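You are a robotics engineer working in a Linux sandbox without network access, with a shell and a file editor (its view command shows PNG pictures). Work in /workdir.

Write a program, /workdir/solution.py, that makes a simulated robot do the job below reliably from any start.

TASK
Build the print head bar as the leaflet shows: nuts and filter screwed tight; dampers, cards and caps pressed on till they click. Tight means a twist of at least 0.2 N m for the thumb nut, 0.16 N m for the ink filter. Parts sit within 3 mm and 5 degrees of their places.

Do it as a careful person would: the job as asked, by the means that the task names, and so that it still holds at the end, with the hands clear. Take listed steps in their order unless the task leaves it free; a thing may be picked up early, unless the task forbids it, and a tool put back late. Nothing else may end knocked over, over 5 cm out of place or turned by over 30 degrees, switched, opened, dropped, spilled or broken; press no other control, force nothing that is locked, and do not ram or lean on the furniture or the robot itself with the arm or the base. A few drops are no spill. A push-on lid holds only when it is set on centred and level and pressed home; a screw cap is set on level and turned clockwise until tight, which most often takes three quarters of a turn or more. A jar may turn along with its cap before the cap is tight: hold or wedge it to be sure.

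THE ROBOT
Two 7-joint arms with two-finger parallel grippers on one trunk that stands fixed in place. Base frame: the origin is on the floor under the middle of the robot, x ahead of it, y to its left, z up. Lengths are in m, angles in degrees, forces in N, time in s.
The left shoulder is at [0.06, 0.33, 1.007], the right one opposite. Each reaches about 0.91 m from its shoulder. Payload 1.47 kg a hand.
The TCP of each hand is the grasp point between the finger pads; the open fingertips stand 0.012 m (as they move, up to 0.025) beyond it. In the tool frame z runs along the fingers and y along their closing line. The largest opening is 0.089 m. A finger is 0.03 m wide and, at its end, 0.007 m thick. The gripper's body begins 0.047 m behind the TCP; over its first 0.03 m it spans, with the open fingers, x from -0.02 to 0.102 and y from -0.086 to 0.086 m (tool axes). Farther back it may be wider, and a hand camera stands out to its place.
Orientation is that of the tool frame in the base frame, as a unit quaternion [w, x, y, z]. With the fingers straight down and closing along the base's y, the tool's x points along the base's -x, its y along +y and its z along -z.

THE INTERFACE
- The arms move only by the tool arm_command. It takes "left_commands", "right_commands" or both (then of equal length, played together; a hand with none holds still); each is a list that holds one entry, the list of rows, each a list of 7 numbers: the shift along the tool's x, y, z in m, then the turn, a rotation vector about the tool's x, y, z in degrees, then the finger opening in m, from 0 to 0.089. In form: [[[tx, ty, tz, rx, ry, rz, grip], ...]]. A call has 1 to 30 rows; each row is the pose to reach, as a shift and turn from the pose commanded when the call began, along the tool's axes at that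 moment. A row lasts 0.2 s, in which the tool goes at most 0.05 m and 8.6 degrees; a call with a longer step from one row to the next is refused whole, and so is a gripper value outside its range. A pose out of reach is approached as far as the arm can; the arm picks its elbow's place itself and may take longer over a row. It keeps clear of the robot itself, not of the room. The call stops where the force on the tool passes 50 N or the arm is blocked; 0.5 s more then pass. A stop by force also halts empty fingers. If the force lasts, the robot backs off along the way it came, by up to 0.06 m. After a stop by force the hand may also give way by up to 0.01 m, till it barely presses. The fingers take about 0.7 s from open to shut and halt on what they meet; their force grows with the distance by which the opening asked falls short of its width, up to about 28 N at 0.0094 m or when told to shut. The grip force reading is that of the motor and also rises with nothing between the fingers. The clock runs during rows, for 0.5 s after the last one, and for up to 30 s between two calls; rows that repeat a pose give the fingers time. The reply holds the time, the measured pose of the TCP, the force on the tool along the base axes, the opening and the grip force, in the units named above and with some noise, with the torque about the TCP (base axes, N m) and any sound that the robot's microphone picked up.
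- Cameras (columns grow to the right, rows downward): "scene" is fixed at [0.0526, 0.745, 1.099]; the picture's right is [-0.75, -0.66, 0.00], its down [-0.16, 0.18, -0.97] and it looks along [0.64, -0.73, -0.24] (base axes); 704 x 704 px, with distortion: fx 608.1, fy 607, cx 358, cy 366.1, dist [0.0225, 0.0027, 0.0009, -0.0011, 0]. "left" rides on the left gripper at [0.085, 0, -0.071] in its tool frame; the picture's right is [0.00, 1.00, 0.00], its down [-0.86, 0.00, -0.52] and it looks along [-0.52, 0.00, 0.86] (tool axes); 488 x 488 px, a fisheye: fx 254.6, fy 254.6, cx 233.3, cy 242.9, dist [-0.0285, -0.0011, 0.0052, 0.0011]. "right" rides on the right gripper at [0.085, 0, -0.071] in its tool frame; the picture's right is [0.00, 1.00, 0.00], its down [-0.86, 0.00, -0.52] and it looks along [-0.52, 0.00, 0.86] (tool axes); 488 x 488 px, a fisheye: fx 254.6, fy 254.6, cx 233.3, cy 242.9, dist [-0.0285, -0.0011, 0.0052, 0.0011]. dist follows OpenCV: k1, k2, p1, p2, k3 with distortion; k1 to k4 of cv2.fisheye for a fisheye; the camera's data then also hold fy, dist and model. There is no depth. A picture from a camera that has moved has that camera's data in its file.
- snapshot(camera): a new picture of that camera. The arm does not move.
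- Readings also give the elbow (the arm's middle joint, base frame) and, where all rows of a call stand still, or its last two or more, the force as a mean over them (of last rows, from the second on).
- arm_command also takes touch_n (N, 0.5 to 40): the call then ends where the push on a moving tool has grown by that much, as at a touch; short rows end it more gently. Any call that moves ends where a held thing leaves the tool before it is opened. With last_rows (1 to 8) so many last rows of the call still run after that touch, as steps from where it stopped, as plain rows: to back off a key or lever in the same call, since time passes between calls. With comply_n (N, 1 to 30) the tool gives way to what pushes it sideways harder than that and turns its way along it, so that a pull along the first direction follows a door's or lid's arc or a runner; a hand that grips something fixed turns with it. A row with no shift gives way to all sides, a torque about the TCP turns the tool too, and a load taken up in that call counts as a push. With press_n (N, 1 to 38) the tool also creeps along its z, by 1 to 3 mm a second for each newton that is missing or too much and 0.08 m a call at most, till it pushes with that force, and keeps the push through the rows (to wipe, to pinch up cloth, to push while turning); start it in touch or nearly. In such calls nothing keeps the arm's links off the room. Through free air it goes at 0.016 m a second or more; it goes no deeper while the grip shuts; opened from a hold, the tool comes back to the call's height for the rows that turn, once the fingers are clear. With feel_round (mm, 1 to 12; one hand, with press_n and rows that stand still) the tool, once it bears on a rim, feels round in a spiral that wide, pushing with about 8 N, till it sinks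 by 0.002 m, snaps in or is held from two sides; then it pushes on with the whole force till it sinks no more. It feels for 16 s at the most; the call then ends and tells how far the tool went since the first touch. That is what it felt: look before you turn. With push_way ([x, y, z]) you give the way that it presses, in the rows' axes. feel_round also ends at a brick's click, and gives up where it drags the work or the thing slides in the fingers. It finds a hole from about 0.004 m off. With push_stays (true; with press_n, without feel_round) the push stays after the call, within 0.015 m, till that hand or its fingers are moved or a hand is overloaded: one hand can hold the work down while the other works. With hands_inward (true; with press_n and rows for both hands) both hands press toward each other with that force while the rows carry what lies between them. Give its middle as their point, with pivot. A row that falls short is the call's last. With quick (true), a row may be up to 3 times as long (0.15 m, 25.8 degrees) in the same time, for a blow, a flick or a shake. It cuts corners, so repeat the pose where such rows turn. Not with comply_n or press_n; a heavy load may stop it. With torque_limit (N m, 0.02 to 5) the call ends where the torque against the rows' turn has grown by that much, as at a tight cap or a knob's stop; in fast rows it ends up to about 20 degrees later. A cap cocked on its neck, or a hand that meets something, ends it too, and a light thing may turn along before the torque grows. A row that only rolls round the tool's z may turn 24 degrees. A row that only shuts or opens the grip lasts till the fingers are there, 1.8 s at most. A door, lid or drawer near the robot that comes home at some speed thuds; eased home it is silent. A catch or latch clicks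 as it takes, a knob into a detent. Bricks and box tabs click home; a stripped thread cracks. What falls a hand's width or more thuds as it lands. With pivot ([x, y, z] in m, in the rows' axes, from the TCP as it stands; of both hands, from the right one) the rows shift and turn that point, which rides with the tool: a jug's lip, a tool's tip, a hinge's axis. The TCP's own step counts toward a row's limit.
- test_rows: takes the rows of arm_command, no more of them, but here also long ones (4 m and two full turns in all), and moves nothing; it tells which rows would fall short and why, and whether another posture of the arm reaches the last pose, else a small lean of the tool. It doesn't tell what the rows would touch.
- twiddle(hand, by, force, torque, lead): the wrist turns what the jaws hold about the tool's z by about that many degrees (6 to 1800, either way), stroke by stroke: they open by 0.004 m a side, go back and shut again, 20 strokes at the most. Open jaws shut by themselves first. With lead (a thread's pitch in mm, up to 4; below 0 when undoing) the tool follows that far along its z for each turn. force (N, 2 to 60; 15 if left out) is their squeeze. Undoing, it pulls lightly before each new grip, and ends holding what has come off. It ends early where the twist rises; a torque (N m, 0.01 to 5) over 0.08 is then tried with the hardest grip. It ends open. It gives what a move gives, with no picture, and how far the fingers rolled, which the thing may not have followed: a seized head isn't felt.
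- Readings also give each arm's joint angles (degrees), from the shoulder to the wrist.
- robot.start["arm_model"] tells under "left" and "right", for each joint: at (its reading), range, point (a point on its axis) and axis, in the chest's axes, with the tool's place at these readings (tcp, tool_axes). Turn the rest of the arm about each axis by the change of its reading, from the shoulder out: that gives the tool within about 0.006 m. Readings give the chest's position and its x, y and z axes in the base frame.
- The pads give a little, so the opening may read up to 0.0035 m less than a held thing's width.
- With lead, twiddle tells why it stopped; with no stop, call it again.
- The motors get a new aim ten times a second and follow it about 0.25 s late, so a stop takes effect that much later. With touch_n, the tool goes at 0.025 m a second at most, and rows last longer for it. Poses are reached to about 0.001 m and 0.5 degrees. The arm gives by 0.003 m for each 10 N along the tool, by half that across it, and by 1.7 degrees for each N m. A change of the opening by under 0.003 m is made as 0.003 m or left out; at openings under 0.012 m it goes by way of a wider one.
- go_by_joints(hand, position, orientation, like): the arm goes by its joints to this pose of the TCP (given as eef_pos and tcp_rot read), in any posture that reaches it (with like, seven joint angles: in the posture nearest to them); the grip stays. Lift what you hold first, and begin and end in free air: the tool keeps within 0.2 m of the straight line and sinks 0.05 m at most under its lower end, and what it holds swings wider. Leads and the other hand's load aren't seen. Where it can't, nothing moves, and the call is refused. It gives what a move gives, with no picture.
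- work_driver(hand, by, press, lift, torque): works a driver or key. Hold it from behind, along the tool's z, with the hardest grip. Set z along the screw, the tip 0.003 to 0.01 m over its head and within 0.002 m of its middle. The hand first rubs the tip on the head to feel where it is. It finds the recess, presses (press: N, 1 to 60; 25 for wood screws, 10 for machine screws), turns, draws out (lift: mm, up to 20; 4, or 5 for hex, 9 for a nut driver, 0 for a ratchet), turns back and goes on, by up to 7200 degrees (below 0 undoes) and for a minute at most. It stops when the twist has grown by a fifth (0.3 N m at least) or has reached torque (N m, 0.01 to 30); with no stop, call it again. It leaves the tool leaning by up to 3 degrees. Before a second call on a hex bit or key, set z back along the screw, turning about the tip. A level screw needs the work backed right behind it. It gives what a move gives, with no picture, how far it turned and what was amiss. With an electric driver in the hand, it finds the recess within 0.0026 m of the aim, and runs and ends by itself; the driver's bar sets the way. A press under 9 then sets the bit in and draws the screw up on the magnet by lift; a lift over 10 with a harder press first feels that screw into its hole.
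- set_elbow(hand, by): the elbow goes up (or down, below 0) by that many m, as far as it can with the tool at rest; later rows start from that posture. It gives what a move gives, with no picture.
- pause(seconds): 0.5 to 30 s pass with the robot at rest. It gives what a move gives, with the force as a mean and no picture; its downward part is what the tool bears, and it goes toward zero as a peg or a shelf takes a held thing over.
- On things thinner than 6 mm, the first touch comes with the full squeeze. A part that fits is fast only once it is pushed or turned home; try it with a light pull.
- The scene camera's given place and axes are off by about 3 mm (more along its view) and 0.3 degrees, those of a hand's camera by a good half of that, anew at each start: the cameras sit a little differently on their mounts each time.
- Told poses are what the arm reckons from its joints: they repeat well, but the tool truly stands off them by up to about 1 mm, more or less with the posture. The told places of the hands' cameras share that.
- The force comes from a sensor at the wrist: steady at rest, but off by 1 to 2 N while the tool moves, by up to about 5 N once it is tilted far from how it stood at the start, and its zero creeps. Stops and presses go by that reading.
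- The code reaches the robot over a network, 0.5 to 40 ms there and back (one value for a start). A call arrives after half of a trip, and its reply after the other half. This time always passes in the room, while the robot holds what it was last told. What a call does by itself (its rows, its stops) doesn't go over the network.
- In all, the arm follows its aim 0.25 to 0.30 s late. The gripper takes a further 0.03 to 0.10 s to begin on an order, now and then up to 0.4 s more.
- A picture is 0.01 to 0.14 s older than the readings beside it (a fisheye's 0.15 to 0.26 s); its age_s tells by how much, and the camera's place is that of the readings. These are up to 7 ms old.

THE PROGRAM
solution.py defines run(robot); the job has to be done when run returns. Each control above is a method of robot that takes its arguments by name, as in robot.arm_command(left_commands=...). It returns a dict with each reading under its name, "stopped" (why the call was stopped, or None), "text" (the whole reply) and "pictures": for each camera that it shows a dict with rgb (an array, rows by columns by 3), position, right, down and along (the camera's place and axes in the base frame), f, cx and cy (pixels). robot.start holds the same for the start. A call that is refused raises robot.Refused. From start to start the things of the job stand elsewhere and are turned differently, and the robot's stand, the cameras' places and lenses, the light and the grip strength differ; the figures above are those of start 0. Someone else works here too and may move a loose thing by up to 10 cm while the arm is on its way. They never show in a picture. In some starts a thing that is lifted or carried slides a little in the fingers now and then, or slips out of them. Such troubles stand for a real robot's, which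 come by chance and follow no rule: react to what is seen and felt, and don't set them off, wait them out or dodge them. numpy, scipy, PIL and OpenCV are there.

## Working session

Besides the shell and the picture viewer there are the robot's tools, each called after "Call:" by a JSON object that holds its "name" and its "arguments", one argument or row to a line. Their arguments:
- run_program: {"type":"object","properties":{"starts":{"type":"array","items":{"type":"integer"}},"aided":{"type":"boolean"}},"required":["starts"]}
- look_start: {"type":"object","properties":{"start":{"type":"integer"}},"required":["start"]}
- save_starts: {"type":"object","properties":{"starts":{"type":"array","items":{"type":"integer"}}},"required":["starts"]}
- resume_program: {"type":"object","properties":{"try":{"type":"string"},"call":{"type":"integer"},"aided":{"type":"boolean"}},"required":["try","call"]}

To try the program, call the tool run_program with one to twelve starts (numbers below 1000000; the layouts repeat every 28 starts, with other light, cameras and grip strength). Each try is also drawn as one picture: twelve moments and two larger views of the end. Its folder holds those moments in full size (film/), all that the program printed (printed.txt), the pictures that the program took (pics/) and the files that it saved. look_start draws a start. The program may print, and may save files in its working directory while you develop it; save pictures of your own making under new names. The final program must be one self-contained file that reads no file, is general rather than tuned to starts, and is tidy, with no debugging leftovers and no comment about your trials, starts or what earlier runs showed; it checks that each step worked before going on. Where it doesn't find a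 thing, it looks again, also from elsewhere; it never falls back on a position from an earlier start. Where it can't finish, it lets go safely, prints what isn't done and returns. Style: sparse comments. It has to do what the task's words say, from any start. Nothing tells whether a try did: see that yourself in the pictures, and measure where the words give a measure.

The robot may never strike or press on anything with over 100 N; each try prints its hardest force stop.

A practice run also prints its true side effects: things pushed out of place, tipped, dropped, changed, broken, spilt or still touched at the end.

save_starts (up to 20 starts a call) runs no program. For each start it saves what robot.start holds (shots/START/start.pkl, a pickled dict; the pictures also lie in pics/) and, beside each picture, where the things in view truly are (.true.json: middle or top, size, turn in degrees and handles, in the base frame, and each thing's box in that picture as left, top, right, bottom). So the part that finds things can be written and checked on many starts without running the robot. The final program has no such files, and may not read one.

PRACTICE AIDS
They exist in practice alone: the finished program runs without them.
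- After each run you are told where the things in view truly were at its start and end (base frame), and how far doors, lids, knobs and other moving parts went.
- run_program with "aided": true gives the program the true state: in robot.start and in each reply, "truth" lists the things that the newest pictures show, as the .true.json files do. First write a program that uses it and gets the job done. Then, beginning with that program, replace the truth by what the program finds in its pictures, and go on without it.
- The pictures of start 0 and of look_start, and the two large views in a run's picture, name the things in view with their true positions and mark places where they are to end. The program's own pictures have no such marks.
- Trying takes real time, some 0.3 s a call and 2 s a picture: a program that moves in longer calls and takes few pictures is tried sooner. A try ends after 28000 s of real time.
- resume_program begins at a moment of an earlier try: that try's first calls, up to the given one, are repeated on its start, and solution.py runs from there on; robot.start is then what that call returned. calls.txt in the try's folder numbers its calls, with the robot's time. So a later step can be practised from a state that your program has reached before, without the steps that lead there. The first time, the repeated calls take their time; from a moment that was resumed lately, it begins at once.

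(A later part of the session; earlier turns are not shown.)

```bash
cd /workdir/dev; sed -n 292,362p job.py; cat stray.py
```

```text
        T = pose((*here[:2, 3], TABLE_Z + 0.105), rot)
        ahead = unit(rot[:, 0] * (1, 1, 0))
        offset = ahead @ ((T @ MOUNT)[:3, 3] - thing.at)
        beyond = pose(ahead * max(0.0, 0.07 - offset)) @ T
        return beyond if offset > 0.05 and arm.stretch(beyond) < REACH else pose(-ahead * (0.075 + offset)) @ T

    def sight(self, arm, thing):
        """Look for a thing where it was last seen and around there."""
        view = arm.look()
        self.loose.remove(thing)
        same = [t for t in self.scan(view, thing.at, 0.12, thing.kind) if t.kind is thing.kind]
        if not same:
            self.lost = thing.at
            raise Setback(f'the {thing.kind.name} is not where it was')
        return min(same, key=lambda t: np.linalg.norm(t.at - thing.at))

    def take(self, arm, thing, here, width, play):
        """Close the jaws on a thing at this pose and lift it."""
        kind, way = thing.kind, way_in(here)
        top = (apply(thing.T, kind.corners) @ way).max() - (apply(here, hand_points(width)) @ way).min()
        self.travel(arm, pose(way * (min(top, 0.04) + 0.008)) @ here, min(OPEN, width + 2 * play))
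        met = arm.move(here, step=0.003, touch_n=6)
        before = arm.tool
        note('tool off', ds(inv(here) @ arm.tool))  #dev
        if not met:
            arm.jaws(0)
        if met or abs(arm.opening + 0.0005 - width) > (0.006 if thing.stray else 0.003):
            arm.jaws(width + 2 * play)
            arm.rise(HOVER)
            self.snags += [here] * met
            if thing.stray:
                self.loose.remove(thing)
                self.lost = apply(thing.T, Skin(kind).middle)
            raise Setback(f'the fingers met something beside the {kind.name}' if met else f'the jaws missed the {kind.name}')
        held = inv(before) @ thing.T
        held[1, 3] = (inv(here) @ thing.T)[1, 3]
        self.loose.remove(thing)
        if not thing.stray:
            self.racks.append((kind.rack, thing.T))
        arm.hold(kind, held, min(width - 0.005, 0.7 * width))
        if arm.move(raised(arm.tool, 0.02), step=0.004, settle=0, **dict(touch_n=12) if thing.stray else {}):
            arm.release(play)
            arm.rise(HOVER)
            self.lost = thing.at
            raise Setback(f'the {kind.name} is stuck')

    def pick(self, arm, thing, goal, upright=False):
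        """Take a standing thing, after a close look."""
        kind = thing.kind
        for attempt in range(4):
            cost, grasp, here = self.plan(arm, thing, goal, upright)
            if grasp is None:
                raise Setback(f'the {kind.name} is out of reach')
            note('plan', round(cost, 2), grasp.lean, grasp.shift, ps(here), round(heading_of(here)), round(arm.stretch(here), 3))  #dev
            lookout = self.lookout(arm, thing, here)
            distance, angle = apart(arm.tool, lookout)
            if attempt and distance < 0.025 and angle < 35:
                break
            self.travel(arm, lookout, kind.width + 2 * kind.play)
            thing = self.sight(arm, thing)
        thing.T = here @ inv(grasp.hand)
        self.take(arm, thing, here, kind.width, kind.play)

    # ------------------------------------------------------------ setting down

    def free_spot(self, kind, rot=None):
        """A pose for a part on a clear place in front of the plate, which both arms reach."""
        rot = turn('z', 90 * (kind is BRIDGE)) if rot is None else rot
        points = Skin(kind).points @ rot.T
        foot = -points.mean(0) * (1, 1, 0) + UP * (TABLE_Z - (kind.corners @ rot[2]).min())
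        spots = [foot + (x, y, 0) for x in (0.55, 0.525) for y in (0, 0.03, -0.03, 0.06, -0.06, 0.09, -0.09)]
from world import *  #local


# ---------------------------------------------------------------- parts that lie anyhow

WAYS = np.array([(np.cos(2.4 * k) * np.sqrt(1 - z * z), np.sin(2.4 * k) * np.sqrt(1 - z * z), z)
                 for k, z in enumerate(np.linspace(-0.995, 0.995, 200))])


@functools.lru_cache(maxsize=None)
class Skin:
    """Points spread over a kind's surface, with the area that each shows when seen from each of the WAYS."""

    def __init__(self, kind, count=400):
        rng = np.random.default_rng(0)
        hulls = [ConvexHull(s.corners) for s in kind.shape]
        corners = np.vstack([h.points[h.simplices] for h in hulls])
        normals = np.vstack([h.equations[:, :3] for h in hulls])
        owner = np.concatenate([[k] * len(h.simplices) for k, h in enumerate(hulls)])
        area = np.linalg.norm(np.cross(corners[:, 1] - corners[:, 0], corners[:, 2] - corners[:, 0]), axis=1) / 2
        face = rng.choice(len(area), 40 * count, p=area / area.sum())
        points = (rng.dirichlet((1, 1, 1), len(face))[..., None] * corners[face]).sum(1)
        outside = np.all([s.distance(points + 2e-4 * normals[face]) > 0 for s in kind.shape], 0)
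        self.dense, self.middle = points[outside], points[outside].mean(0)
        self.points, face = self.dense[:count], face[outside][:count]
        self.owner, self.shows = owner[face], []
        for way in WAYS:
            _, depth = first_hit([(kind.shape, np.eye(4))], 5 * way, unit(self.points - 5 * way))
            bare = depth > np.linalg.norm(self.points - 5 * way, axis=1) - 5e-4
            self.shows.append(bare * np.maximum(normals[face] @ way, 0))
        self.shows = np.array(self.shows, np.float32) 


class Clues:
    """A picture's evidence for a kind's colours round a place, where known bodies don't explain them."""
    SIZE = 256

    def __init__(self, view, kind, bodies, centre, radius):
        ahead = unit(centre - view.origin)
        right = unit(np.cross(view.T[:3, 1], ahead))
        self.origin, self.axes = view.origin, np.array([right, np.cross(ahead, right), ahead]).T
        self.focal = self.SIZE / 2 * np.linalg.norm(centre - view.origin) / radius
        grid = np.stack(np.meshgrid(*[np.arange(self.SIZE) + 0.5 - self.SIZE / 2] * 2), -1).reshape(-1, 2)
        rays = unit(np.c_[grid, np.full(len(grid), self.focal)]) @ self.axes.T
        pixels, bodies = view.project(view.origin + rays), [view.hand, *bodies]
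        seen, (which, depth) = view.sample(pixels), first_hit(bodies, view.origin, rays)
        self.depth = np.where(view.shows(pixels), depth * (rays @ ahead) + 0.003, 0)
        known = np.zeros(len(rays), bool)
        for shift in (0, 1, -1, self.SIZE, -self.SIZE):
            known |= resembles(seen, palette(bodies)[np.roll(which, shift)])
        own = np.array([resembles(seen, s.colour) for s in kind.shape])
        self.maps = np.where(own, 1.0 - known, np.where(known, -1.0, 0.4 * own.any(0) - 0.3)).astype(np.float32)

    def look_up(self, local):
        """The cell in which each point lies (in this picture's axes), and whether it can be seen."""
        cell = np.clip(local[..., :2] * (self.focal / local[..., 2:]) + self.SIZE / 2, 0, self.SIZE - 1).astype(int)
        cell = cell[..., 1] * self.SIZE + cell[..., 0]
        return cell, local[..., 2] < self.depth[cell]

    def heat(self, points, size):
        """How much of the kind shows round these points."""
        width = int(size * self.focal / np.linalg.norm(points.mean(0) - self.origin)) + 1
        smooth = cv2.blur(self.maps.max(0).reshape(self.SIZE, -1), (width, width)).ravel()
        cell, bare = self.look_up((points - self.origin) @ self.axes)
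        return smooth[cell] * bare

    def score(self, skin, at, rot):
        """The area that speaks for each of these poses, less the area against it."""
        way = np.einsum('ni,nij->nj', unit(self.origin - at), rot)
        local = skin.points @ (self.axes.T @ rot).transpose(0, 2, 1) + ((at - self.origin) @ self.axes)[:, None]
        cell, bare = self.look_up(local)
        return (self.maps[skin.owner, cell] * bare * skin.shows[(way @ WAYS.T).argmax(1)]).sum(1)


def locate(views, kind, bodies, centre, radius, guess=None):
    """The likeliest pose of a part that lies anyhow within `radius` of `centre`, or near to a guess."""
    rng, skin = np.random.default_rng(0), Skin(kind)
    middle, size = skin.middle, np.linalg.norm(skin.points.std(0))
    clues = [Clues(view, kind, bodies, centre, radius + 2 * size) for view in views]

    def score(at, rot):
        foot = at - rot @ middle
        sunk = np.maximum(0, TABLE_Z - 0.001 - foot[:, 2] - (rot[:, 2] @ kind.corners.T).min(1))
        return sum(c.score(skin, foot, rot) for c in clues) / len(clues) / skin.shows.sum(1).mean() - 30 * sunk

    if guess is None:
        side, heights = np.arange(-radius, radius, 0.004), np.arange(0.006, 0.1, 0.004)
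        spots = np.stack(np.meshgrid(centre[0] + side, centre[1] + side, TABLE_Z + heights), -1).reshape(-1, 3)
        heat = sum(c.heat(spots, min(size * 1.5, 0.025)) for c in clues)
        seeds = []
        for _ in range(3):
            seeds.append(spots[heat.argmax()])
            heat[np.linalg.norm(spots - seeds[-1], axis=1) < 0.02] = -np.inf
        at = np.repeat(seeds, (2000, 1000, 1000), 0) + rng.normal(0, 0.004, (4000, 3))
        rot = Rotation.from_quat(rng.normal(size=(4000, 4))).as_matrix()
    else:
        at = apply(guess, middle) + rng.normal(0, 0.003, (1000, 3))
        rot = Rotation.from_rotvec(rng.normal(0, 0.2, (1000, 3))).as_matrix() @ guess[:3, :3]
    value = score(at, rot)
    for keep in np.geomspace(80, 6, 14).astype(int):
        best = np.argsort(-value)[:keep]
        scale = np.geomspace(0.05, 1, 30)[:, None, None] * np.r_[0, np.ones(29)][:, None, None]
        swing = (rng.normal(0, 0.25, (30, keep, 3)) * scale).reshape(-1, 3)
        at = (at[best] + rng.normal(0, 0.25 * size, (30, keep, 3)) * scale).reshape(-1, 3)
        rot = Rotation.from_rotvec(swing).as_matrix() @ np.tile(rot[best], (30, 1, 1))
        value = score(at, rot)
        best = value.reshape(30, keep).argmax(0) * keep + np.arange(keep)
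        at, rot, value = at[best], rot[best], value[best]
    found = []
    for a, r, v in zip(at, rot, value):
        T, shown = fit(views, kind.shape, pose(a - r @ middle, r), bodies, (2, 2, 2, 5, 5, 5), middle)
        v = float(score(apply(T, middle)[None], T[None, :3, :3])[0])
        found.append(Thing(kind, T, shown * np.sqrt(np.clip(v, 0, 1)), True))
        found[-1].parts = shown, v  #dev
    return max(found, key=lambda t: t.quality)
```

```bash
cd /workdir/dev; cat world.py
```

```text
from vis import *  #local


# ---------------------------------------------------------------- the things of the job (mm, z up from the foot)

DECK, MANIFOLD, SOCKET = 26.5, 48.7, 37.4
PORT_X, SOCKET_X, ROW_X, STUD_Y = -57.8, 52.9, 17.4, 118.0
HEAD_SLOTS = [(ROW_X, -22), (ROW_X, 66), (-ROW_X, -66), (-ROW_X, 22)]
SOCKET_YS = (66, 22, -22, -66)
PORT_YS = dict(blue=-85, red=-45, purple=-5, orange=35, yellow=85)


def plate_solids():
    solids = [box(25.5, 189, DECK, DECK + 2, 'green', SOCKET_X), box(23.6, 209, DECK, MANIFOLD, 'dark', PORT_X),
              box(147.5, 269.5, DECK - 8, DECK, 'steel', edges=False), box(147.5, 269.5, DECK, DECK + 0.02, 'steel')]
    solids += [box(14.9, 46.7, DECK, DECK + 0.05, 'slot', x, y) for x, y in HEAD_SLOTS]
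    for y in SOCKET_YS:
        solids += [box(10.9, 36, DECK + 2, SOCKET, 'socket', SOCKET_X, y),
                   box(3.5, 26.4, SOCKET, SOCKET + 0.05, 'dark', SOCKET_X, y)]
    for colour in ('blue', 'red', 'purple', 'orange'):
        solids.append(drum([(MANIFOLD, 20.8), (MANIFOLD + 0.05, 20.8)], colour, PORT_X, PORT_YS[colour]))
    for colour, size, height, shade in (('blue', 5, 9, 'steel'), ('red', 5, 9, 'steel'), ('yellow', 9, 8, 'steel'),
                                        ('purple', 14, 0.1, 'black'), ('orange', 12, 0.1, 'black')):
        solids.append(drum([(MANIFOLD, size), (MANIFOLD + height, size)], shade, PORT_X, PORT_YS[colour], False))
    for y in (-STUD_Y, STUD_Y):
        solids += [drum([(DECK, 14), (DECK + 3.6, 14)], 'steel', 0, y, False),
                   drum([(DECK, 5.5), (DECK + 19.5, 5.5)], 'steel', 0, y, False)]
    return solids


def knob(foot, foot_colour, z0, z1, size, bevel, colour, foot_shows=True):
    return [drum([(z0, size - 2.5), (z0 + 1.3, size), (z1 - bevel, size), (z1, size - 2 * bevel)], colour),
            drum([(0, foot), (z0, foot)], foot_colour, edges=foot_shows)]


class Kind:
    """A kind of part. The jaws close along its y, on `width`, with their tips `grip` above its foot.
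    `key` is a point of its first solid to look for; `rack` is what it stands in, `lift` above the bench.
    `solids` is its look from above while it stands, `shape` its look from any side."""

    def __init__(self, name, solids, width, grip, key, yaws=(0,), rack=(), lift=0.0, play=7, shape=None):
        self.name, self.solids, self.rack, self.yaws = name, solids, list(rack), list(yaws)
        self.width, self.grip, self.lift, self.play = width / 1000, grip / 1000, lift / 1000, play / 1000
        self.shape = shape or [copy.copy(s) for s in solids]
        for solid in self.shape:
            solid.edges = True
        self.key = np.array(key) / 1000
        self.round = len(self.yaws) == 1
        self.corners = np.vstack([s.corners for s in self.shape])
        self.half = np.abs(self.corners[:, :2]).max(0)
        self.height = self.corners[:, 2].max()


HALF_TURN = range(-90, 90, 5)
PLATE = Kind('base plate', plate_solids(), 0, 0, (SOCKET_X, 0, DECK + 2), range(-30, 30, 2))
NIPPLE = drum([(36.4, 4.4), (43.2, 4.4), (44.2, 3.4)], 'white')
HEAD = Kind('print head', [NIPPLE, box(17.2, 45.2, 27, 36.4, 'black'), box(17.2, 45.2, 16.3, 27, 'black', edges=False),
                           box(25.6, 51.8, 16.25, 16.3, 'steel'), box(25.6, 51.8, 12.7, 16.25, 'rack', edges=False)],
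            46, 24.5, (0, 0, 43), HALF_TURN, [box(40, 80, -6, 8, 'rack', edges=False)], 6, 4,
            [NIPPLE, box(17.2, 45.2, 16.3, 36.4, 'black'), box(25.6, 51.8, 12.7, 16.3, 'steel'),
             box(13, 45, 0, 12.7, 'brass')])
BRIDGE = Kind('clamp bridge',
              [Solid([(a * x, b * 7.4, z) for a in (-1, 1) for b in (-1, 1) for x, z in ((90, 7), (50, 33.7))], 'red'),
               box(254.5, 14.8, 0, 7, 'red')], 15, 24.5, (0, 0, 33), range(-90, 90, 2), play=6)
NUT = Kind('thumb nut', knob(13.4, 'brass', 16, 29.3, 25.0, 1.4, 'brass'), 25, 17, (0, 0, 28))
DAMPER = Kind('ink damper', [drum([(20.6, 13.2), (23.9, 13.2), (24.6, 11.8)], 'black'),
                             drum([(0, 15.9), (20, 15.9), (20.6, 14.7)], 'white')], 16, 8, (0, 0, 24.5))
CARD = Kind('driver card', [box(3.1, 35.8, 8.4, 47.6, 'card'), box(9.2, 22.5, 22, 43, 'card'),
                            box(12.1, 19.7, 24, 42.6, 'steel', edges=False), box(1.6, 24, 0, 8.4, 'brass', edges=False)],
            36.3, 26, (0, 0, 47), HALF_TURN, [box(36, 66, -6, 8, 'rack', edges=False)], 6, 2.5,
            [box(3.1, 35.8, 8.4, 47.6, 'card'), box(12.1, 19.7, 24, 42.6, 'steel'), box(1.6, 24, 0, 8.4, 'brass')])
BLUE_CAP = Kind('blue cap', knob(14, 'steel', 11, 28, 17.4, 1.7, 'blue', False), 17.5, 13, (0, 0, 26))
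RED_CAP = Kind('red cap', knob(14, 'steel', 11, 28, 17.4, 1.7, 'red', False), 17.5, 13, (0, 0, 26))
HOLDER = [drum([(-6, 44), (14, 44)], 'rack', edges=False)]
SENSOR = Kind('level sensor', knob(12, 'steel', 21.2, 40, 16.4, 1.4, 'purple', False), 16.5, 25, (0, 0, 38),
              rack=HOLDER, lift=6)
HEATER = Kind('ink heater', knob(10, 'dark', 21.4, 43.8, 14.6, 1.3, 'orange', False), 15, 26, (0, 0, 42),
              rack=HOLDER, lift=6)
FILTER = Kind('ink filter', knob(23, 'black', 6, 41.3, 29.4, 3.7, 'yellow'), 29.5, 18, (0, 0, 39))
PARTS = HEAD, BRIDGE, NUT, DAMPER, CARD, BLUE_CAP, RED_CAP, SENSOR, HEATER, FILTER


class Thing:
    """A part and its pose. A stray one does not stand on the bench or in its rack."""

    def __init__(self, kind, T, quality=1.0, stray=False):
        self.kind, self.T, self.quality, self.stray = kind, T, quality, stray

    @property
    def at(self):
        return self.T[:3, 3]

    @property
    def body(self):
        return self.kind.shape if self.stray else self.kind.solids + self.kind.rack, self.T

    def overlaps(self, other):
        return any((np.abs(apply(inv(a.T), b.at)[:2]) < a.kind.half + 0.8 * b.kind.half.min()).all()
                   for a, b in ((self, other), (other, self)))


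class Seat:
    """A part's place on the plate. The part meets the rim `rim` above it and, once it is in, comes to rest at most
    `entry` above it, from where it is pressed till it clicks or twisted to `torque`."""

    def __init__(self, kind, x, y, z, rim, entry, clicks=False, torque=0.0):
        self.kind, self.T = kind, flat(x / 1000, y / 1000, z / 1000, 90 * (kind is BRIDGE))
        self.rim, self.entry, self.clicks, self.torque = rim / 1000, entry / 1000, clicks, torque
        self.filled, self.fast = False, not (clicks or torque)


def leaflet():
    """The seats in the order of the leaflet's steps."""
    return ([Seat(HEAD, x, y, DECK - 12.9, 13, 8) for x, y in HEAD_SLOTS]
            + [Seat(BRIDGE, 0, 0, DECK + 4.8, 18, 7)]
            + [Seat(NUT, 0, y, DECK + 12.2, 11.4, 9.4, torque=0.28) for y in (STUD_Y, -STUD_Y)]
            + [Seat(DAMPER, x, y, DECK + 24.9, 7.3, 4.5, True) for x, y in HEAD_SLOTS]
            + [Seat(CARD, SOCKET_X, y, SOCKET - 5.1, 7, 9, True) for y in SOCKET_YS]
            + [Seat(BLUE_CAP, PORT_X, PORT_YS['blue'], MANIFOLD + 0.7, 9.7, 6.5, True),
               Seat(RED_CAP, PORT_X, PORT_YS['red'], MANIFOLD + 0.7, 9.7, 6.5, True),
               Seat(SENSOR, PORT_X, PORT_YS['purple'], MANIFOLD - 21, 22, 10),
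               Seat(HEATER, PORT_X, PORT_YS['orange'], MANIFOLD - 21, 22, 10),
               Seat(FILTER, PORT_X, PORT_YS['yellow'], MANIFOLD + 0.9, 9, 7, torque=0.23)])


def fingertip(opening):
    """How far the fingertips stand beyond the TCP."""
    return 0.0248 - 0.056 + np.sqrt(0.056 ** 2 - (opening / 2 - 0.0085) ** 2)


def fingers(opening):
    tip, w, solids = 1000 * fingertip(opening), 500 * opening + 0.05, []
    for s in (1, -1):
        solids += [box(30, 5.8, tip - 42, tip, 'pad', 0, s * (w + 4.36)),
                   box(29.4, 1.46, tip - 41, tip, 'pad', 0, s * (w + 0.73)),
                   box(15.3, 6.55, tip - 42, tip - 10.1, 'pad', 0, s * (w + 10.53)),
                   box(28, 44, tip - 75, tip - 36, 'pad', 0, s * (w + 22), edges=False)]
    return solids


PALM = [box(40, 100, -77, -47, 'pad', edges=False), drum([(-220, 92), (-77, 92)], 'white', edges=False),
        box(36, 40, -92, -50, 'pad', 85, edges=False)]
BENCH = [box(3000, 3000, -1000, 0, 'table')], pose(UP * TABLE_Z)


@functools.lru_cache(maxsize=None)
def hand_points(opening):
    """Points on the fingers, their links, the palm and the camera."""
    tip, w = fingertip(opening), opening / 2
    points = [(x * half, s * (w + y), tip - z)
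              for half, n, ys, zs in ((0.015, 9, (0, 0.0073), (0, 0.005, 0.01, 0.016, 0.023, 0.03, 0.04)),
                                      (0.0077, 5, (0.0138,), (0.01, 0.016, 0.023, 0.03)),
                                      (0.014, 3, (0.015, 0.024, 0.033, 0.042), (0.038, 0.055)))
              for x in np.linspace(-1, 1, n) for y in ys for z in zs for s in (-1, 1)]
    return np.vstack([points, *[s.corners[s.corners[:, 2] > -0.1] for s in PALM]])


def way_in(tool):
    """The direction from which the jaws come over a thing: as near to straight up as their tilt allows."""
    return unit(UP - tool[2, 1] * tool[:3, 1])


def gap(points, bodies):
    """The least distance between these points and these bodies."""
    least = 0.05
    for solids, T in bodies:
        local = apply(inv(T), points)
        low, high = local.min(0) - least, local.max(0) + least
        for s in solids:
            if (s.high > low).all() and (s.low < high).all():
                least = min(least, s.distance(local).min())
    return least


def clearance(tool, opening, bodies):
    """The least distance between the hand and these bodies on its way down to a pose."""
    points = apply(tool, hand_points(opening))
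    return gap(np.vstack([points, points + 0.008 * way_in(tool)]), bodies)


def detect(view, kind, others, plate=None, near=None, within=0.0, most=6):
    """The things of this kind that a picture shows standing on the bench."""
    x, y = np.meshgrid(np.arange(0.46, 0.88, 0.002), np.arange(-0.56, 0.56, 0.002))
    spots = np.stack([x.ravel(), y.ravel(), np.full(x.size, TABLE_Z + kind.lift)], 1)
    if near is not None:
        spots = spots[np.linalg.norm(spots[:, :2] - near[:2], axis=1) < within]
    if plate is not None:
        spots = spots[(np.abs(apply(inv(plate), spots)[:, :2]) > PLATE.half + 0.004).any(1)]
    if len(spots):
        pixels = view.project(spots + kind.key * UP)
        spots = spots[view.shows(pixels) & resembles(view.sample(pixels), kind.solids[0].colour)]
    if not len(spots):
        return []
    rest = pose(kind.key * (-1, -1, 0))
    score, yaw = sweep(view, kind.solids, rest, others, spots, kind.yaws, kind.rack)
    found = []
    for _ in range(most):
        k = score.argmax()
        if score[k] < 0.2:
            break
        T = flat(*spots[k], yaw[k]) @ rest
        around = [(kind.rack, T), *others]
        T, shown = fit([view], kind.solids, T, around, (3, 3, 0, 0, 0, 0 if kind.round else 5))
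        alike = likeness(view, kind.solids, T, around)
        whole = view.shows(view.project(apply(T, kind.corners))).mean()
        found.append(Thing(kind, T, shown * np.sqrt(alike) * whole))
        found[-1].parts = shown, alike, score[k]  #dev
        score[np.linalg.norm(spots - spots[k], axis=1) < 0.016] = -1
    return found


def calibrate(views, plate):
    """The camera's true mount and the plate's pose, from views that show the plate and the fingers."""
    prior = np.r_[[0.003] * 3, [0.004] * 3, 0.005, 0.005, 0.001, 0.02, [0.0003] * 3 * len(views)]
    x = np.zeros(len(prior))

    def poses(v):
        for view, slack in zip(views, v[10:].reshape(-1, 3)):
            view.remount(twist(v[:6]))
            yield pose(slack) @ plate @ twist(np.r_[v[6:9], 0, 0, v[9]])
            yield view.tool

    def misfit(v):
        return np.concatenate([o.misfit(T, e) for o, T, e in zip(outlines, poses(v), edges)])

    for reach in (9, 6, 4, 3, 2):
        now = list(poses(x))
        outlines = []
        for view, T in zip(views, now[::2]):
            outlines += [Outline(view, PLATE.solids, T, [view.hand]), Outline(view, *view.hand, [(PLATE.solids, T)])]
        edges, weights = zip(*[o.search(T, reach) for o, T in zip(outlines, now)])
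        x = solve(misfit, np.concatenate(weights), x, prior, reach / 3)
    shown = np.mean(np.concatenate(weights) * (np.abs(misfit(x)) < 1))
    return twist(x[:6]), plate @ twist(np.r_[x[6:9], 0, 0, x[9]]), shown
```

```bash
cd /workdir/dev; cat vis.py
```

```text
import copy
import functools

import cv2
import numpy as np
from scipy.ndimage import distance_transform_edt, maximum_filter1d
from scipy.spatial import ConvexHull
from scipy.spatial.transform import Rotation

TABLE_Z = 0.74
UP = np.array([0.0, 0.0, 1.0])


# ---------------------------------------------------------------- poses

def pose(p=(0, 0, 0), rot=None):
    T = np.eye(4)
    T[:3, 3] = p
    if rot is not None:
        T[:3, :3] = rot
    return T


def turn(axis, degrees):
    return Rotation.from_euler(axis, degrees, degrees=True).as_matrix()


def flat(x, y, z, yaw=0.0):
    return pose((x, y, z), turn('z', yaw))


def apply(T, points):
    return np.asarray(points, float) @ T[:3, :3].T + T[:3, 3]


def twist(v):
    """The pose for a shift in m and a rotation vector in radians."""
    return pose(v[:3], Rotation.from_rotvec(v[3:]).as_matrix())


def untwist(T):
    return np.r_[T[:3, 3], Rotation.from_matrix(T[:3, :3]).as_rotvec()]


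def unit(v):
    return v / np.maximum(np.linalg.norm(v, axis=-1, keepdims=True), 1e-12)


def yaw_of(T):
    return float(np.degrees(np.arctan2(-T[0, 1], T[1, 1])))


inv = np.linalg.inv


# ---------------------------------------------------------------- shapes (written in mm)

COLOURS = dict(
    table=(110, 140, 158), black=(42, 44, 46), pad=(32, 33, 32), slot=(45, 55, 62), dark=(78, 78, 80),
    steel=(150, 148, 142), white=(185, 185, 178), socket=(225, 225, 212), green=(35, 105, 55),
    card=(22, 70, 38), red=(165, 45, 42), blue=(40, 75, 150), purple=(95, 50, 130),
    orange=(195, 110, 45), yellow=(185, 155, 35), brass=(130, 112, 42), rack=(70, 72, 76))


class Solid:
    """A convex body of one colour; `edges` tells whether its outline is used for fitting."""

    def __init__(self, corners, colour, edges=True):
        self.corners = np.asarray(corners, float) / 1000
        self.planes = np.unique(ConvexHull(self.corners).equations.round(7), axis=0)
        self.colour = np.array(COLOURS[colour], float)
        self.edges = edges
        self.low, self.middle, self.high = self.corners.min(0), self.corners.mean(0), self.corners.max(0)
        self.radius = np.linalg.norm(self.corners - self.middle, axis=1).max()

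    def distance(self, points):
        return (points @ self.planes[:, :3].T + self.planes[:, 3]).max(1)

    def entry(self, origin, rays):
        """How far each ray goes before it enters the solid."""
        out = np.full(len(rays), np.inf)
        to = self.middle - origin
        near = to @ to - (rays @ to) ** 2 < self.radius ** 2
        if near.any():
            slope = rays[near] @ self.planes[:, :3].T
            slope[np.abs(slope) < 1e-9] = 1e-9
            t = -(self.planes[:, :3] @ origin + self.planes[:, 3]) / slope
            first, last = np.where(slope < 0, t, 0).max(1), np.where(slope > 0, t, np.inf).min(1)
            out[near] = np.where((first < last) & (first > 0), first, np.inf)
        return out


def box(dx, dy, z0, z1, colour, x=0.0, y=0.0, edges=True):
    return Solid([(x + a * dx / 2, y + b * dy / 2, z) for a in (-1, 1) for b in (-1, 1) for z in (z0, z1)],
                 colour, edges)


def drum(rings, colour, x=0.0, y=0.0, edges=True):
    """A round body from (height, diameter) pairs."""
    a = np.arange(24) * np.pi / 12
    return Solid([(x + 0.503 * d * np.cos(t), y + 0.503 * d * np.sin(t), z) for z, d in rings for t in a],
                 colour, edges)


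def first_hit(bodies, origin, rays):
    """The solid that each ray meets first (an index into the flat list, -1 for none), and how far away."""
    depth, which, k = np.full(len(rays), np.inf), np.full(len(rays), -1), 0
    for solids, T in bodies:
        o, d = (origin - T[:3, 3]) @ T[:3, :3], rays @ T[:3, :3]
        for solid in solids:
            t = solid.entry(o, d)
            which[t < depth] = k
            depth = np.minimum(depth, t)
            k += 1
    return which, depth


def palette(bodies):
    return np.array([s.colour for solids, _ in bodies for s in solids] + [COLOURS['table']])


# ---------------------------------------------------------------- pictures

MOUNT = pose((0.085, 0, -0.071), np.array([[0, 1, 0], [-0.8565, 0, -0.5162], [-0.5162, 0, 0.8565]]).T)


class View:
    """A picture of a hand camera. `mount` is the camera's true pose in its told pose."""

    def __init__(self, pic, mount=np.eye(4), fingers=()):
        self.told = pose(pic['position'], np.array([pic['right'], pic['down'], pic['along']]).T)
        self.tool = self.told @ inv(MOUNT)
        self.focal = np.array([pic['f'], pic['fy']])
        self.centre = np.array([pic['cx'], pic['cy']])
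        self.k = pic['dist']
        self.remount(mount)
        self.rgb = np.asarray(pic['rgb'], np.float32)
        self.size = np.array(self.rgb.shape[1::-1])
        self.hand = (fingers, self.tool)
        self.balance()

    def remount(self, mount):
        self.T = self.told @ mount
        self.origin = self.T[:3, 3]

    def bend(self, angle):
        t = angle * angle
        return 1 + t * (self.k[0] + t * (self.k[1] + t * (self.k[2] + t * self.k[3])))

    def project(self, points):
        q = (points - self.origin) @ self.T[:3, :3]
        r = np.hypot(q[..., 0], q[..., 1]) + 1e-12
        angle = np.arctan2(r, q[..., 2])
        return q[..., :2] * (angle * self.bend(angle) / r)[..., None] * self.focal + self.centre

    def rays(self, pixels):
        q = (np.asarray(pixels, float) - self.centre) / self.focal
        r = np.linalg.norm(q, axis=-1) + 1e-12
        angle = r
        for _ in range(5):
            angle = r / self.bend(angle)
        return np.concatenate([q * (np.sin(angle) / r)[..., None], np.cos(angle)[..., None]], -1) @ self.T[:3, :3].T

    def on_level(self, pixels, z):
        d = self.rays(pixels)
        return self.origin + d * ((z - self.origin[2]) / np.minimum(d[..., 2], -1e-3))[..., None]

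    def shows(self, pixels, margin=6):
        """Inside the lens circle and not behind the gripper's body."""
        u, v = pixels[..., 0], pixels[..., 1]
        return ((u > margin) & (u < self.size[0] - margin) & (v > margin) & (v < 0.78 * self.size[1])
                & (np.linalg.norm(pixels - self.centre, axis=-1) < 0.52 * self.size[0] - margin))

    def sample(self, pixels):
        shape = pixels.shape[:-1]
        at = pixels.reshape(-1, 2).astype(np.float32)
        n = len(at)
        at = np.concatenate([at, np.zeros((-n % 1024, 2), np.float32)]).reshape(-1, 1024, 2)
        out = cv2.remap(self.rgb, at, None, cv2.INTER_LINEAR, borderMode=cv2.BORDER_REPLICATE)
        return out.reshape(-1, 3)[:n].reshape(*shape, 3)

    def balance(self):
        """Scale the colours so that the bench top has its usual one."""
        grid = np.stack(np.meshgrid(*[np.arange(10, s, 8.0) for s in self.size]), -1).reshape(-1, 2)
        at, seen = self.on_level(grid, TABLE_Z), self.sample(grid)
        top = self.shows(grid) & (np.abs(at[:, 0] - 0.70) < 0.2) & (np.abs(at[:, 1]) < 0.55) & (seen.sum(1) > 150)
        if top.sum() > 30:
            blue = (seen[top, 2] - seen[top, 0]) / seen[top].sum(1)
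            bench = seen[top][blue > 0.6 * np.percentile(blue, 90)]
            if len(bench) > 10:
                self.rgb = self.rgb * (COLOURS['table'] / np.median(bench, 0)).astype(np.float32)


class Outline:
    """Points on the visible outlines of a body, each with the colour step expected across it."""

    def __init__(self, view, solids, T, others=(), spacing=3.0):
        self.view = view
        eye = apply(inv(T), view.origin)
        points, tangents, owner = [np.zeros((0, 3))], [np.zeros((0, 3))], []
        self.index = []
        for k, solid in enumerate(solids):
            q = (apply(T, solid.corners) - view.origin)
            ahead = unit(q.mean(0))
            if not solid.edges or (q @ ahead).min() < 0.005:
                continue
            right = unit(np.cross(view.T[:3, 1], ahead))
            plane = q @ np.array([right, np.cross(ahead, right)]).T / (q @ ahead)[:, None]
            ring = ConvexHull(plane).vertices
            path = solid.corners[np.r_[ring, ring[0]]]
            run = np.r_[0, np.cumsum(np.linalg.norm(np.diff(unit(path - eye), axis=0), axis=1))] * view.focal[0]
            n = max(8, int(run[-1] / spacing))
            at = (np.arange(n) + 0.5) * run[-1] / n
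            i = np.searchsorted(run, at) - 1
            share = (at - run[i]) / (run[i + 1] - run[i])
            points.append(path[i] + share[:, None] * (path[i + 1] - path[i]))
            tangents.append(unit(path[i + 1] - path[i]))
            owner += [k] * n
            self.index += [(k, ring[a], ring[(a + 1) % len(ring)], s) for a, s in zip(i, share)]
        points, tangents, owner = np.vstack(points), np.vstack(tangents), np.array(owner, int)
        pixels = view.project(apply(T, points))
        along = unit(view.project(apply(T, points + 1e-4 * tangents)) - pixels)
        normals = along[:, ::-1] * (1, -1)
        bodies = [(solids, T), *others]
        colours = palette(bodies)
        hits, _ = first_hit(bodies, view.origin, np.vstack([view.rays(pixels + k * normals) for k in (-1, 1, 2.5)]))
        inner, outer, beyond = hits.reshape(3, -1)
        a, b = colours[owner], colours[outer]
        # the colour mix that tells the two sides apart best, whatever their shading
        spread = 0.09 * (a[:, :, None] * a[:, None] + b[:, :, None] * b[:, None]) + 80 * np.eye(3)
        mix = np.linalg.solve(spread, (a - b)[..., None])[..., 0]
        keep = (view.shows(pixels) & (inner == owner) & (np.abs(b - colours[beyond]).max(1) < 20)
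                & ((mix * (a - b)).sum(1) > 1.5))
        mix[(a.max(1) < 50) & (b.sum(1) > 300)] = -1
        self.points, self.normals, self.owner = points[keep], normals[keep], owner[keep]
        self.mix = mix[keep] / (mix * (a - b))[keep].sum(1, keepdims=True)
        self.index = np.array(self.index).reshape(-1, 4)[keep]

    def pixels(self, T):
        return self.view.project(apply(T, self.points))

    def steps(self, pixels, gap=1.3):
        """The colour step across the outline at these pixels, about 1 where it is as expected."""
        across = self.view.sample(pixels - gap * self.normals) - self.view.sample(pixels + gap * self.normals)
        return (across * self.mix).sum(-1)

    def search(self, T, reach):
        """Where the nearest strong edge lies for each point, and how well it shows."""
        pixels = self.pixels(T)
        offsets = np.arange(-reach, reach + 0.01, 0.5)
        steps = self.steps(pixels + offsets[:, None, None] * self.normals, 1.0)
        peak = (steps[1:-1] >= steps[:-2]) & (steps[1:-1] > steps[2:])
        rank = np.where(peak, steps[1:-1] * (1 - 0.4 * (offsets[1:-1, None] / reach) ** 2), -1)
        i, n = rank.argmax(0) + 1, np.arange(len(pixels))
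        before, top, after = steps[i - 1, n], steps[i, n], steps[i + 1, n]
        shift = offsets[i] + 0.25 * (before - after) / np.minimum(before - 2 * top + after, -1e-6)
        weight = np.where(rank.max(0) > 0.1, np.clip(top / 0.4, 0, 1), 0)
        return pixels + np.where(weight > 0, shift, 0)[:, None] * self.normals, weight

    def misfit(self, T, edges):
        return ((self.pixels(T) - edges) * self.normals).sum(1)


def solve(misfit, weight, x, prior, scale, rounds=4):
    """Robust least squares; `prior` holds each unknown's expected spread about zero."""
    for _ in range(rounds):
        r = misfit(x)
        J = np.stack([(misfit(x + e * 1e-3) - r) / 1e-3 for e in np.diag(prior)], 1)
        w = weight / (1 + (r / scale) ** 2) ** 2 / 1.5 ** 2
        x = x - prior * np.linalg.solve(J.T @ (J * w[:, None]) + np.eye(len(x)), J.T @ (w * r) + x / prior)
    return x


def fit(views, solids, T, others, spread, pivot=(0, 0, 0), reaches=(5, 3, 2)):
    """Refine a body's pose. `spread`: how far it may be off along (mm) and about (degrees) its axes.
    Gives the pose and the share of its outline that shows."""
    prior = np.r_[np.array(spread[:3]) / 1000, np.radians(spread[3:])] + 1e-7
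    before, after = T @ pose(pivot), inv(pose(pivot))
    x = np.zeros(6)

    def misfit(v):
        return np.concatenate([o.misfit(before @ twist(v) @ after, e) for o, e in zip(outlines, edges)])

    for reach in reaches:
        outlines = [Outline(view, solids, T, [view.hand, *others]) for view in views]
        outlines = [o for o in outlines if len(o.points) >= 8]
        if not outlines:
            return T, 0.0
        edges, weights = zip(*[o.search(T, reach) for o in outlines])
        weight = np.concatenate(weights)
        x = solve(misfit, weight, x, prior, reach / 3)
        T = before @ twist(x) @ after
    return T, float(np.mean(np.minimum(2 * weight, 1) * (np.abs(misfit(x)) < 1.5)))


def resembles(seen, colour):
    """Whether pixels have this colour, under any shading."""
    colour = np.asarray(colour, float)
    grey, own_grey = seen.mean(-1), colour.mean(-1)
    tint, own_tint = seen - grey[..., None], colour - own_grey[..., None]
    strength = np.linalg.norm(own_tint, axis=-1)
    along = (tint * unit(own_tint)).sum(-1)
    across = np.linalg.norm(tint - along[..., None] * unit(own_tint), axis=-1)
    glare = np.clip((seen.max(-1) - 195) / 25, 0, 1)
    hue = (across < 4 + (0.17 + 0.25 * glare) * along) & (along > 0.35 * strength * np.clip(grey / own_grey, 0.5, 1))
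    plain = np.linalg.norm(tint - own_tint, axis=-1) < 10 + 0.08 * grey
    return np.where(strength > 25, hue, plain & (grey > 0.5 * own_grey) & (grey < 1.5 * own_grey + 45))


def likeness(view, solids, T, others):
    """The share of a body's area that shows in its own colours."""
    corners = view.project(apply(T, np.vstack([s.corners for s in solids])))
    axes = [np.linspace(lo, hi, 24) for lo, hi in zip(corners.min(0), corners.max(0))]
    grid = np.stack(np.meshgrid(*axes), -1).reshape(-1, 2)
    grid = grid[view.shows(grid)]
    if not len(grid):
        return 0.0
    hit, _ = first_hit([(solids, T), view.hand, *others], view.origin, view.rays(grid))
    own = np.isin(hit, [k for k, s in enumerate(solids) if s.edges])
    if own.sum() < 10:
        return 0.0
    return float(resembles(view.sample(grid[own]), np.array([s.colour for s in solids])[hit[own]]).mean())


def sweep(view, solids, rest, others, spots, yaws, under=()):
    """For each spot on the bench, the best outline score of a body resting there, and its yaw."""
    best, best_yaw = np.full(len(spots), -1.0), np.zeros(len(spots))
    tiles = np.floor(spots[:, :2] / 0.04)
    for tile in np.unique(tiles, axis=0):
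        here = np.flatnonzero((tiles == tile).all(1))
        middle = spots[here].mean(0)
        gap = np.clip(0.0017 * view.focal[0] / np.linalg.norm(middle - view.origin), 1.3, 4)
        for k, yaw in enumerate(yaws):
            if k % 4 == 0:
                T = flat(*middle, np.mean(yaws[k:k + 4])) @ rest
                outline = Outline(view, solids, T, [(under, T), view.hand, *others], spacing=2 * gap)
            if len(outline.points) < 10:
                continue
            points = apply(flat(0, 0, 0, yaw) @ rest, outline.points)
            score = np.clip(outline.steps(view.project(points + spots[here, None]), gap), -0.3, 0.8).mean(1)
            better = score > best[here]
            best[here[better]], best_yaw[here[better]] = score[better], yaw
    return best, best_yaw
```

```bash
cd /workdir/dev; ls ../runs | tail -12; cat pr.py; python3 pr.py 018 card | cut -c1-200 | head -30; python3 pr.py 017 damper | cut -c1-160 | head -8;  python3 pr.py 017 cap | cut -c1-160 | head -8; sed -n 284,293p job.py
```

```text
017_start10
017_start11
017_start12
017_start4
017_start5
017_start6
017_start7
017_start9
018_start11
018_start12
018_start4
018_start7
# pr.py RUN kind: force and sinking in each press
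import sys,glob,re,numpy as np
for d in sorted(glob.glob(f'/workdir/runs/{sys.argv[1]}*')):
    seq=None
    for l in open(d+'/log.txt'):
        if l.startswith('===='): name=l
        m=re.search(r' p=\[([^]]*)\] F=\[([^]]*)\]',l)
        if m:
            p,F=np.array(m[1].split(),float),np.array(m[2].split(),float)
            if seq is not None: seq.append(f'{F[2]:.0f}:{z0-p[2]:.1f}')
        if l.startswith('hop'): seq=[]; z0=p[2]; hop=' '.join(l.split()[4:])
        if l.startswith('pressed') and sys.argv[2] in name: print(d[-7:],hop,l.split()[1],' '.join(seq)); seq=None
start11 6.5 at [-0.2 0.9] True 4:0.0 5:1.6 7:2.0 10:2.6 11:3.5 12:3.9 15:4.9 13:8.7
start11 6.3 at [-0.1 0.3] True 3:0.1 6:0.4 8:0.5 8:2.8 11:3.3 13:3.8 15:4.5 13:8.7
start11 5.8 at [-0.2 0.5] True 3:0.0 5:0.6 8:1.1 9:2.3 12:2.8 15:3.5 17:3.8 15:8.2
start11 6.1 at [-0.6 0.1] True 4:0.3 8:0.4 8:2.0 9:2.9 12:3.5 14:4.1 12:8.3
start12 8.3 at [ 0.6 -0.5] True 4:0.0 7:0.2 10:0.6 11:1.8 13:2.2 15:2.7 13:6.6
start12 6.7 at [-0.4 0.4] True 3:0.5 5:1.2 8:1.6 11:1.9 12:3.1 14:3.7 13:7.9
start12 5.7 at [0.3 0.1] True 4:0.0 8:0.8 9:1.1 12:2.0 15:2.9 16:3.3 14:7.1
start12 6.3 at [-0.1 -0.7] True 3:1.4 5:2.2 8:2.7 10:3.2 12:4.3 14:4.8 13:9.2
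_start4 6.6 at [0.2 1.2] False 4:0.1 6:0.1 10:0.1 12:0.3 15:0.3 17:0.5 20:0.8 21:0.9 23:1.2
_start4 6.2 at [-0.5 0.7] False 4:-0.2 7:-0.1 10:-0.1 12:0.0 15:0.2 17:0.4 19:0.6 21:0.7 24:1.2
_start4 5.5 at [1.4 0.3] False 4:0.0 7:0.2 10:0.2 12:0.3 15:0.4 17:0.8 18:1.0 21:1.5 22:2.0
_start4 -4.1 at [-0.6 -1.9] False 3:1.4 6:1.5 8:1.6 10:2.0 13:2.2 15:3.0 17:3.4 18:4.1 19:5.9 20:7.0 15:15.7 18:16.0
_start4 -4.0 at [-1. 1.5] False 0:3.7 0:6.3 0:10.0 0:11.9 0:15.4 3:16.2 6:16.3 9:16.3 12:16.3 16:16.4 18:16.5 20:16.6
_start4 -3.3 at [ 1. -1.5] False 0:2.9 0:6.3 0:9.6 0:12.2 0:15.0 2:17.2 5:17.3 8:17.3 12:17.3 14:17.5 16:17.5 19:17.7
_start4 -3.5 at [0.7 1.2] False 0:3.0 0:6.2 0:9.7 0:11.9 0:15.2 2:17.2 6:17.4 9:17.4 12:17.5 15:17.6 18:17.6 20:17.7
_start4 -3.3 at [-2.5 -0.7] False 0:3.1 0:6.6 0:9.3 0:12.7 -0:14.8 2:17.1 5:17.2 8:17.3 12:17.3 14:17.4 17:17.5 20:17.6
_start4 -3.5 at [3.2 0.4] False 0:3.4 0:5.2 0:8.9 -0:12.1 -0:14.3 0:16.9 5:17.0 6:17.2 10:17.4 12:17.6 15:17.7 18:17.8
_start4 5.0 at [ 0.3 -0.4] True 3:0.0 6:0.3 8:0.9 10:2.0 14:2.9 11:7.0
_start4 6.3 at [-0.4 0.6] True 4:0.3 7:0.6 8:0.9 10:3.1 12:3.5 15:3.8 12:8.5
_start4 6.7 at [0.4 0.6] True 3:0.1 7:0.2 10:0.7 9:3.0 12:3.5 14:4.0 12:8.6
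_start4 6.4 at [0.3 0.1] True 3:0.1 7:0.6 9:1.0 10:1.9 14:2.6 16:3.1 14:7.5
_start7 6.2 at [-0.5 0.4] True 4:0.1 6:0.5 8:0.7 11:1.0 10:3.8 13:4.3 15:4.7 13:9.0
_start7 5.2 at [0.4 0.4] True 3:0.4 6:1.3 8:1.7 10:2.9 12:3.4 14:3.7 12:8.2
_start7 5.9 at [-0.5 0.6] True 3:0.5 5:1.1 8:1.5 10:2.8 13:3.4 15:3.9 13:8.2
_start7 5.0 at [-0.3 0.3] True 4:0.1 7:0.7 9:1.2 11:2.4 13:3.3 15:3.5 14:7.6
start10 0.7 at [-0.1 -0.1] True 8:0.1 11:0.1 14:0.2 16:0.9
start10 0.7 at [-0.2 -0.1] True 8:0.1 12:0.2 14:0.4 16:1.4
start10 1.0 at [ 0.3 -0.2] True 5:0.1 9:0.1 12:0.3 15:0.4 18:1.3
start11 1.3 at [-0.8 -0.2] True 7:0.1 10:0.2 14:0.2 16:1.0
start11 1.2 at [ 0.6 -0.5] True 7:0.1 10:0.1 14:0.2 16:1.4
start11 1.0 at [-0.6 -0.4] True 3:0.1 6:0.3 9:0.4 12:0.5 14:2.1
start11 1.0 at [ 0.1 -0.4] True 8:0.1 12:0.2 15:0.4 16:1.6
start12 3.6 at [-0.1 0. ] True -0:2.6 2:3.1 6:3.1 9:3.2 12:3.2 15:3.3 17:4.2
start10 3.8 at [ 0.1 -0.2] True -0:3.2 1:5.2 5:5.3 9:5.4 13:6.3
start10 -0.5 at [ 0.3 -0.1] True 8:0.1 11:1.1
start11 -1.1 at [0.2 0. ] True 5:0.2 12:0.8
start11 -1.0 at [ 0.5 -0. ] True 6:0.1 9:0.2 13:1.2
start12 -0.2 at [-0.2 0.4] True 8:0.1 11:1.0
start12 -0.9 at [ 0.2 -0.1] True 7:0.2 10:0.3 14:1.1
_start4 -0.6 at [0.7 0.3] True 7:0.1 11:0.3 14:1.1
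_start4 -0.5 at [ 0.7 -0.2] True 8:0.2 12:0.4 14:1.2
                    cost += self.hazard(here, kind.width + 2 * kind.play, others)
                    best = min(best, (cost, grasp, here), key=lambda plan: plan[0])
        return best

    @staticmethod
    def lookout(arm, thing, here):
        """A pose near a grasp from which the camera sees the whole thing aslant, out of the glare."""
        rot = attitude(0, 0) if thing.kind is BRIDGE else here[:3, :3]
        T = pose((*here[:2, 3], TABLE_Z + 0.105), rot)
        ahead = unit(rot[:, 0] * (1, 1, 0))
```

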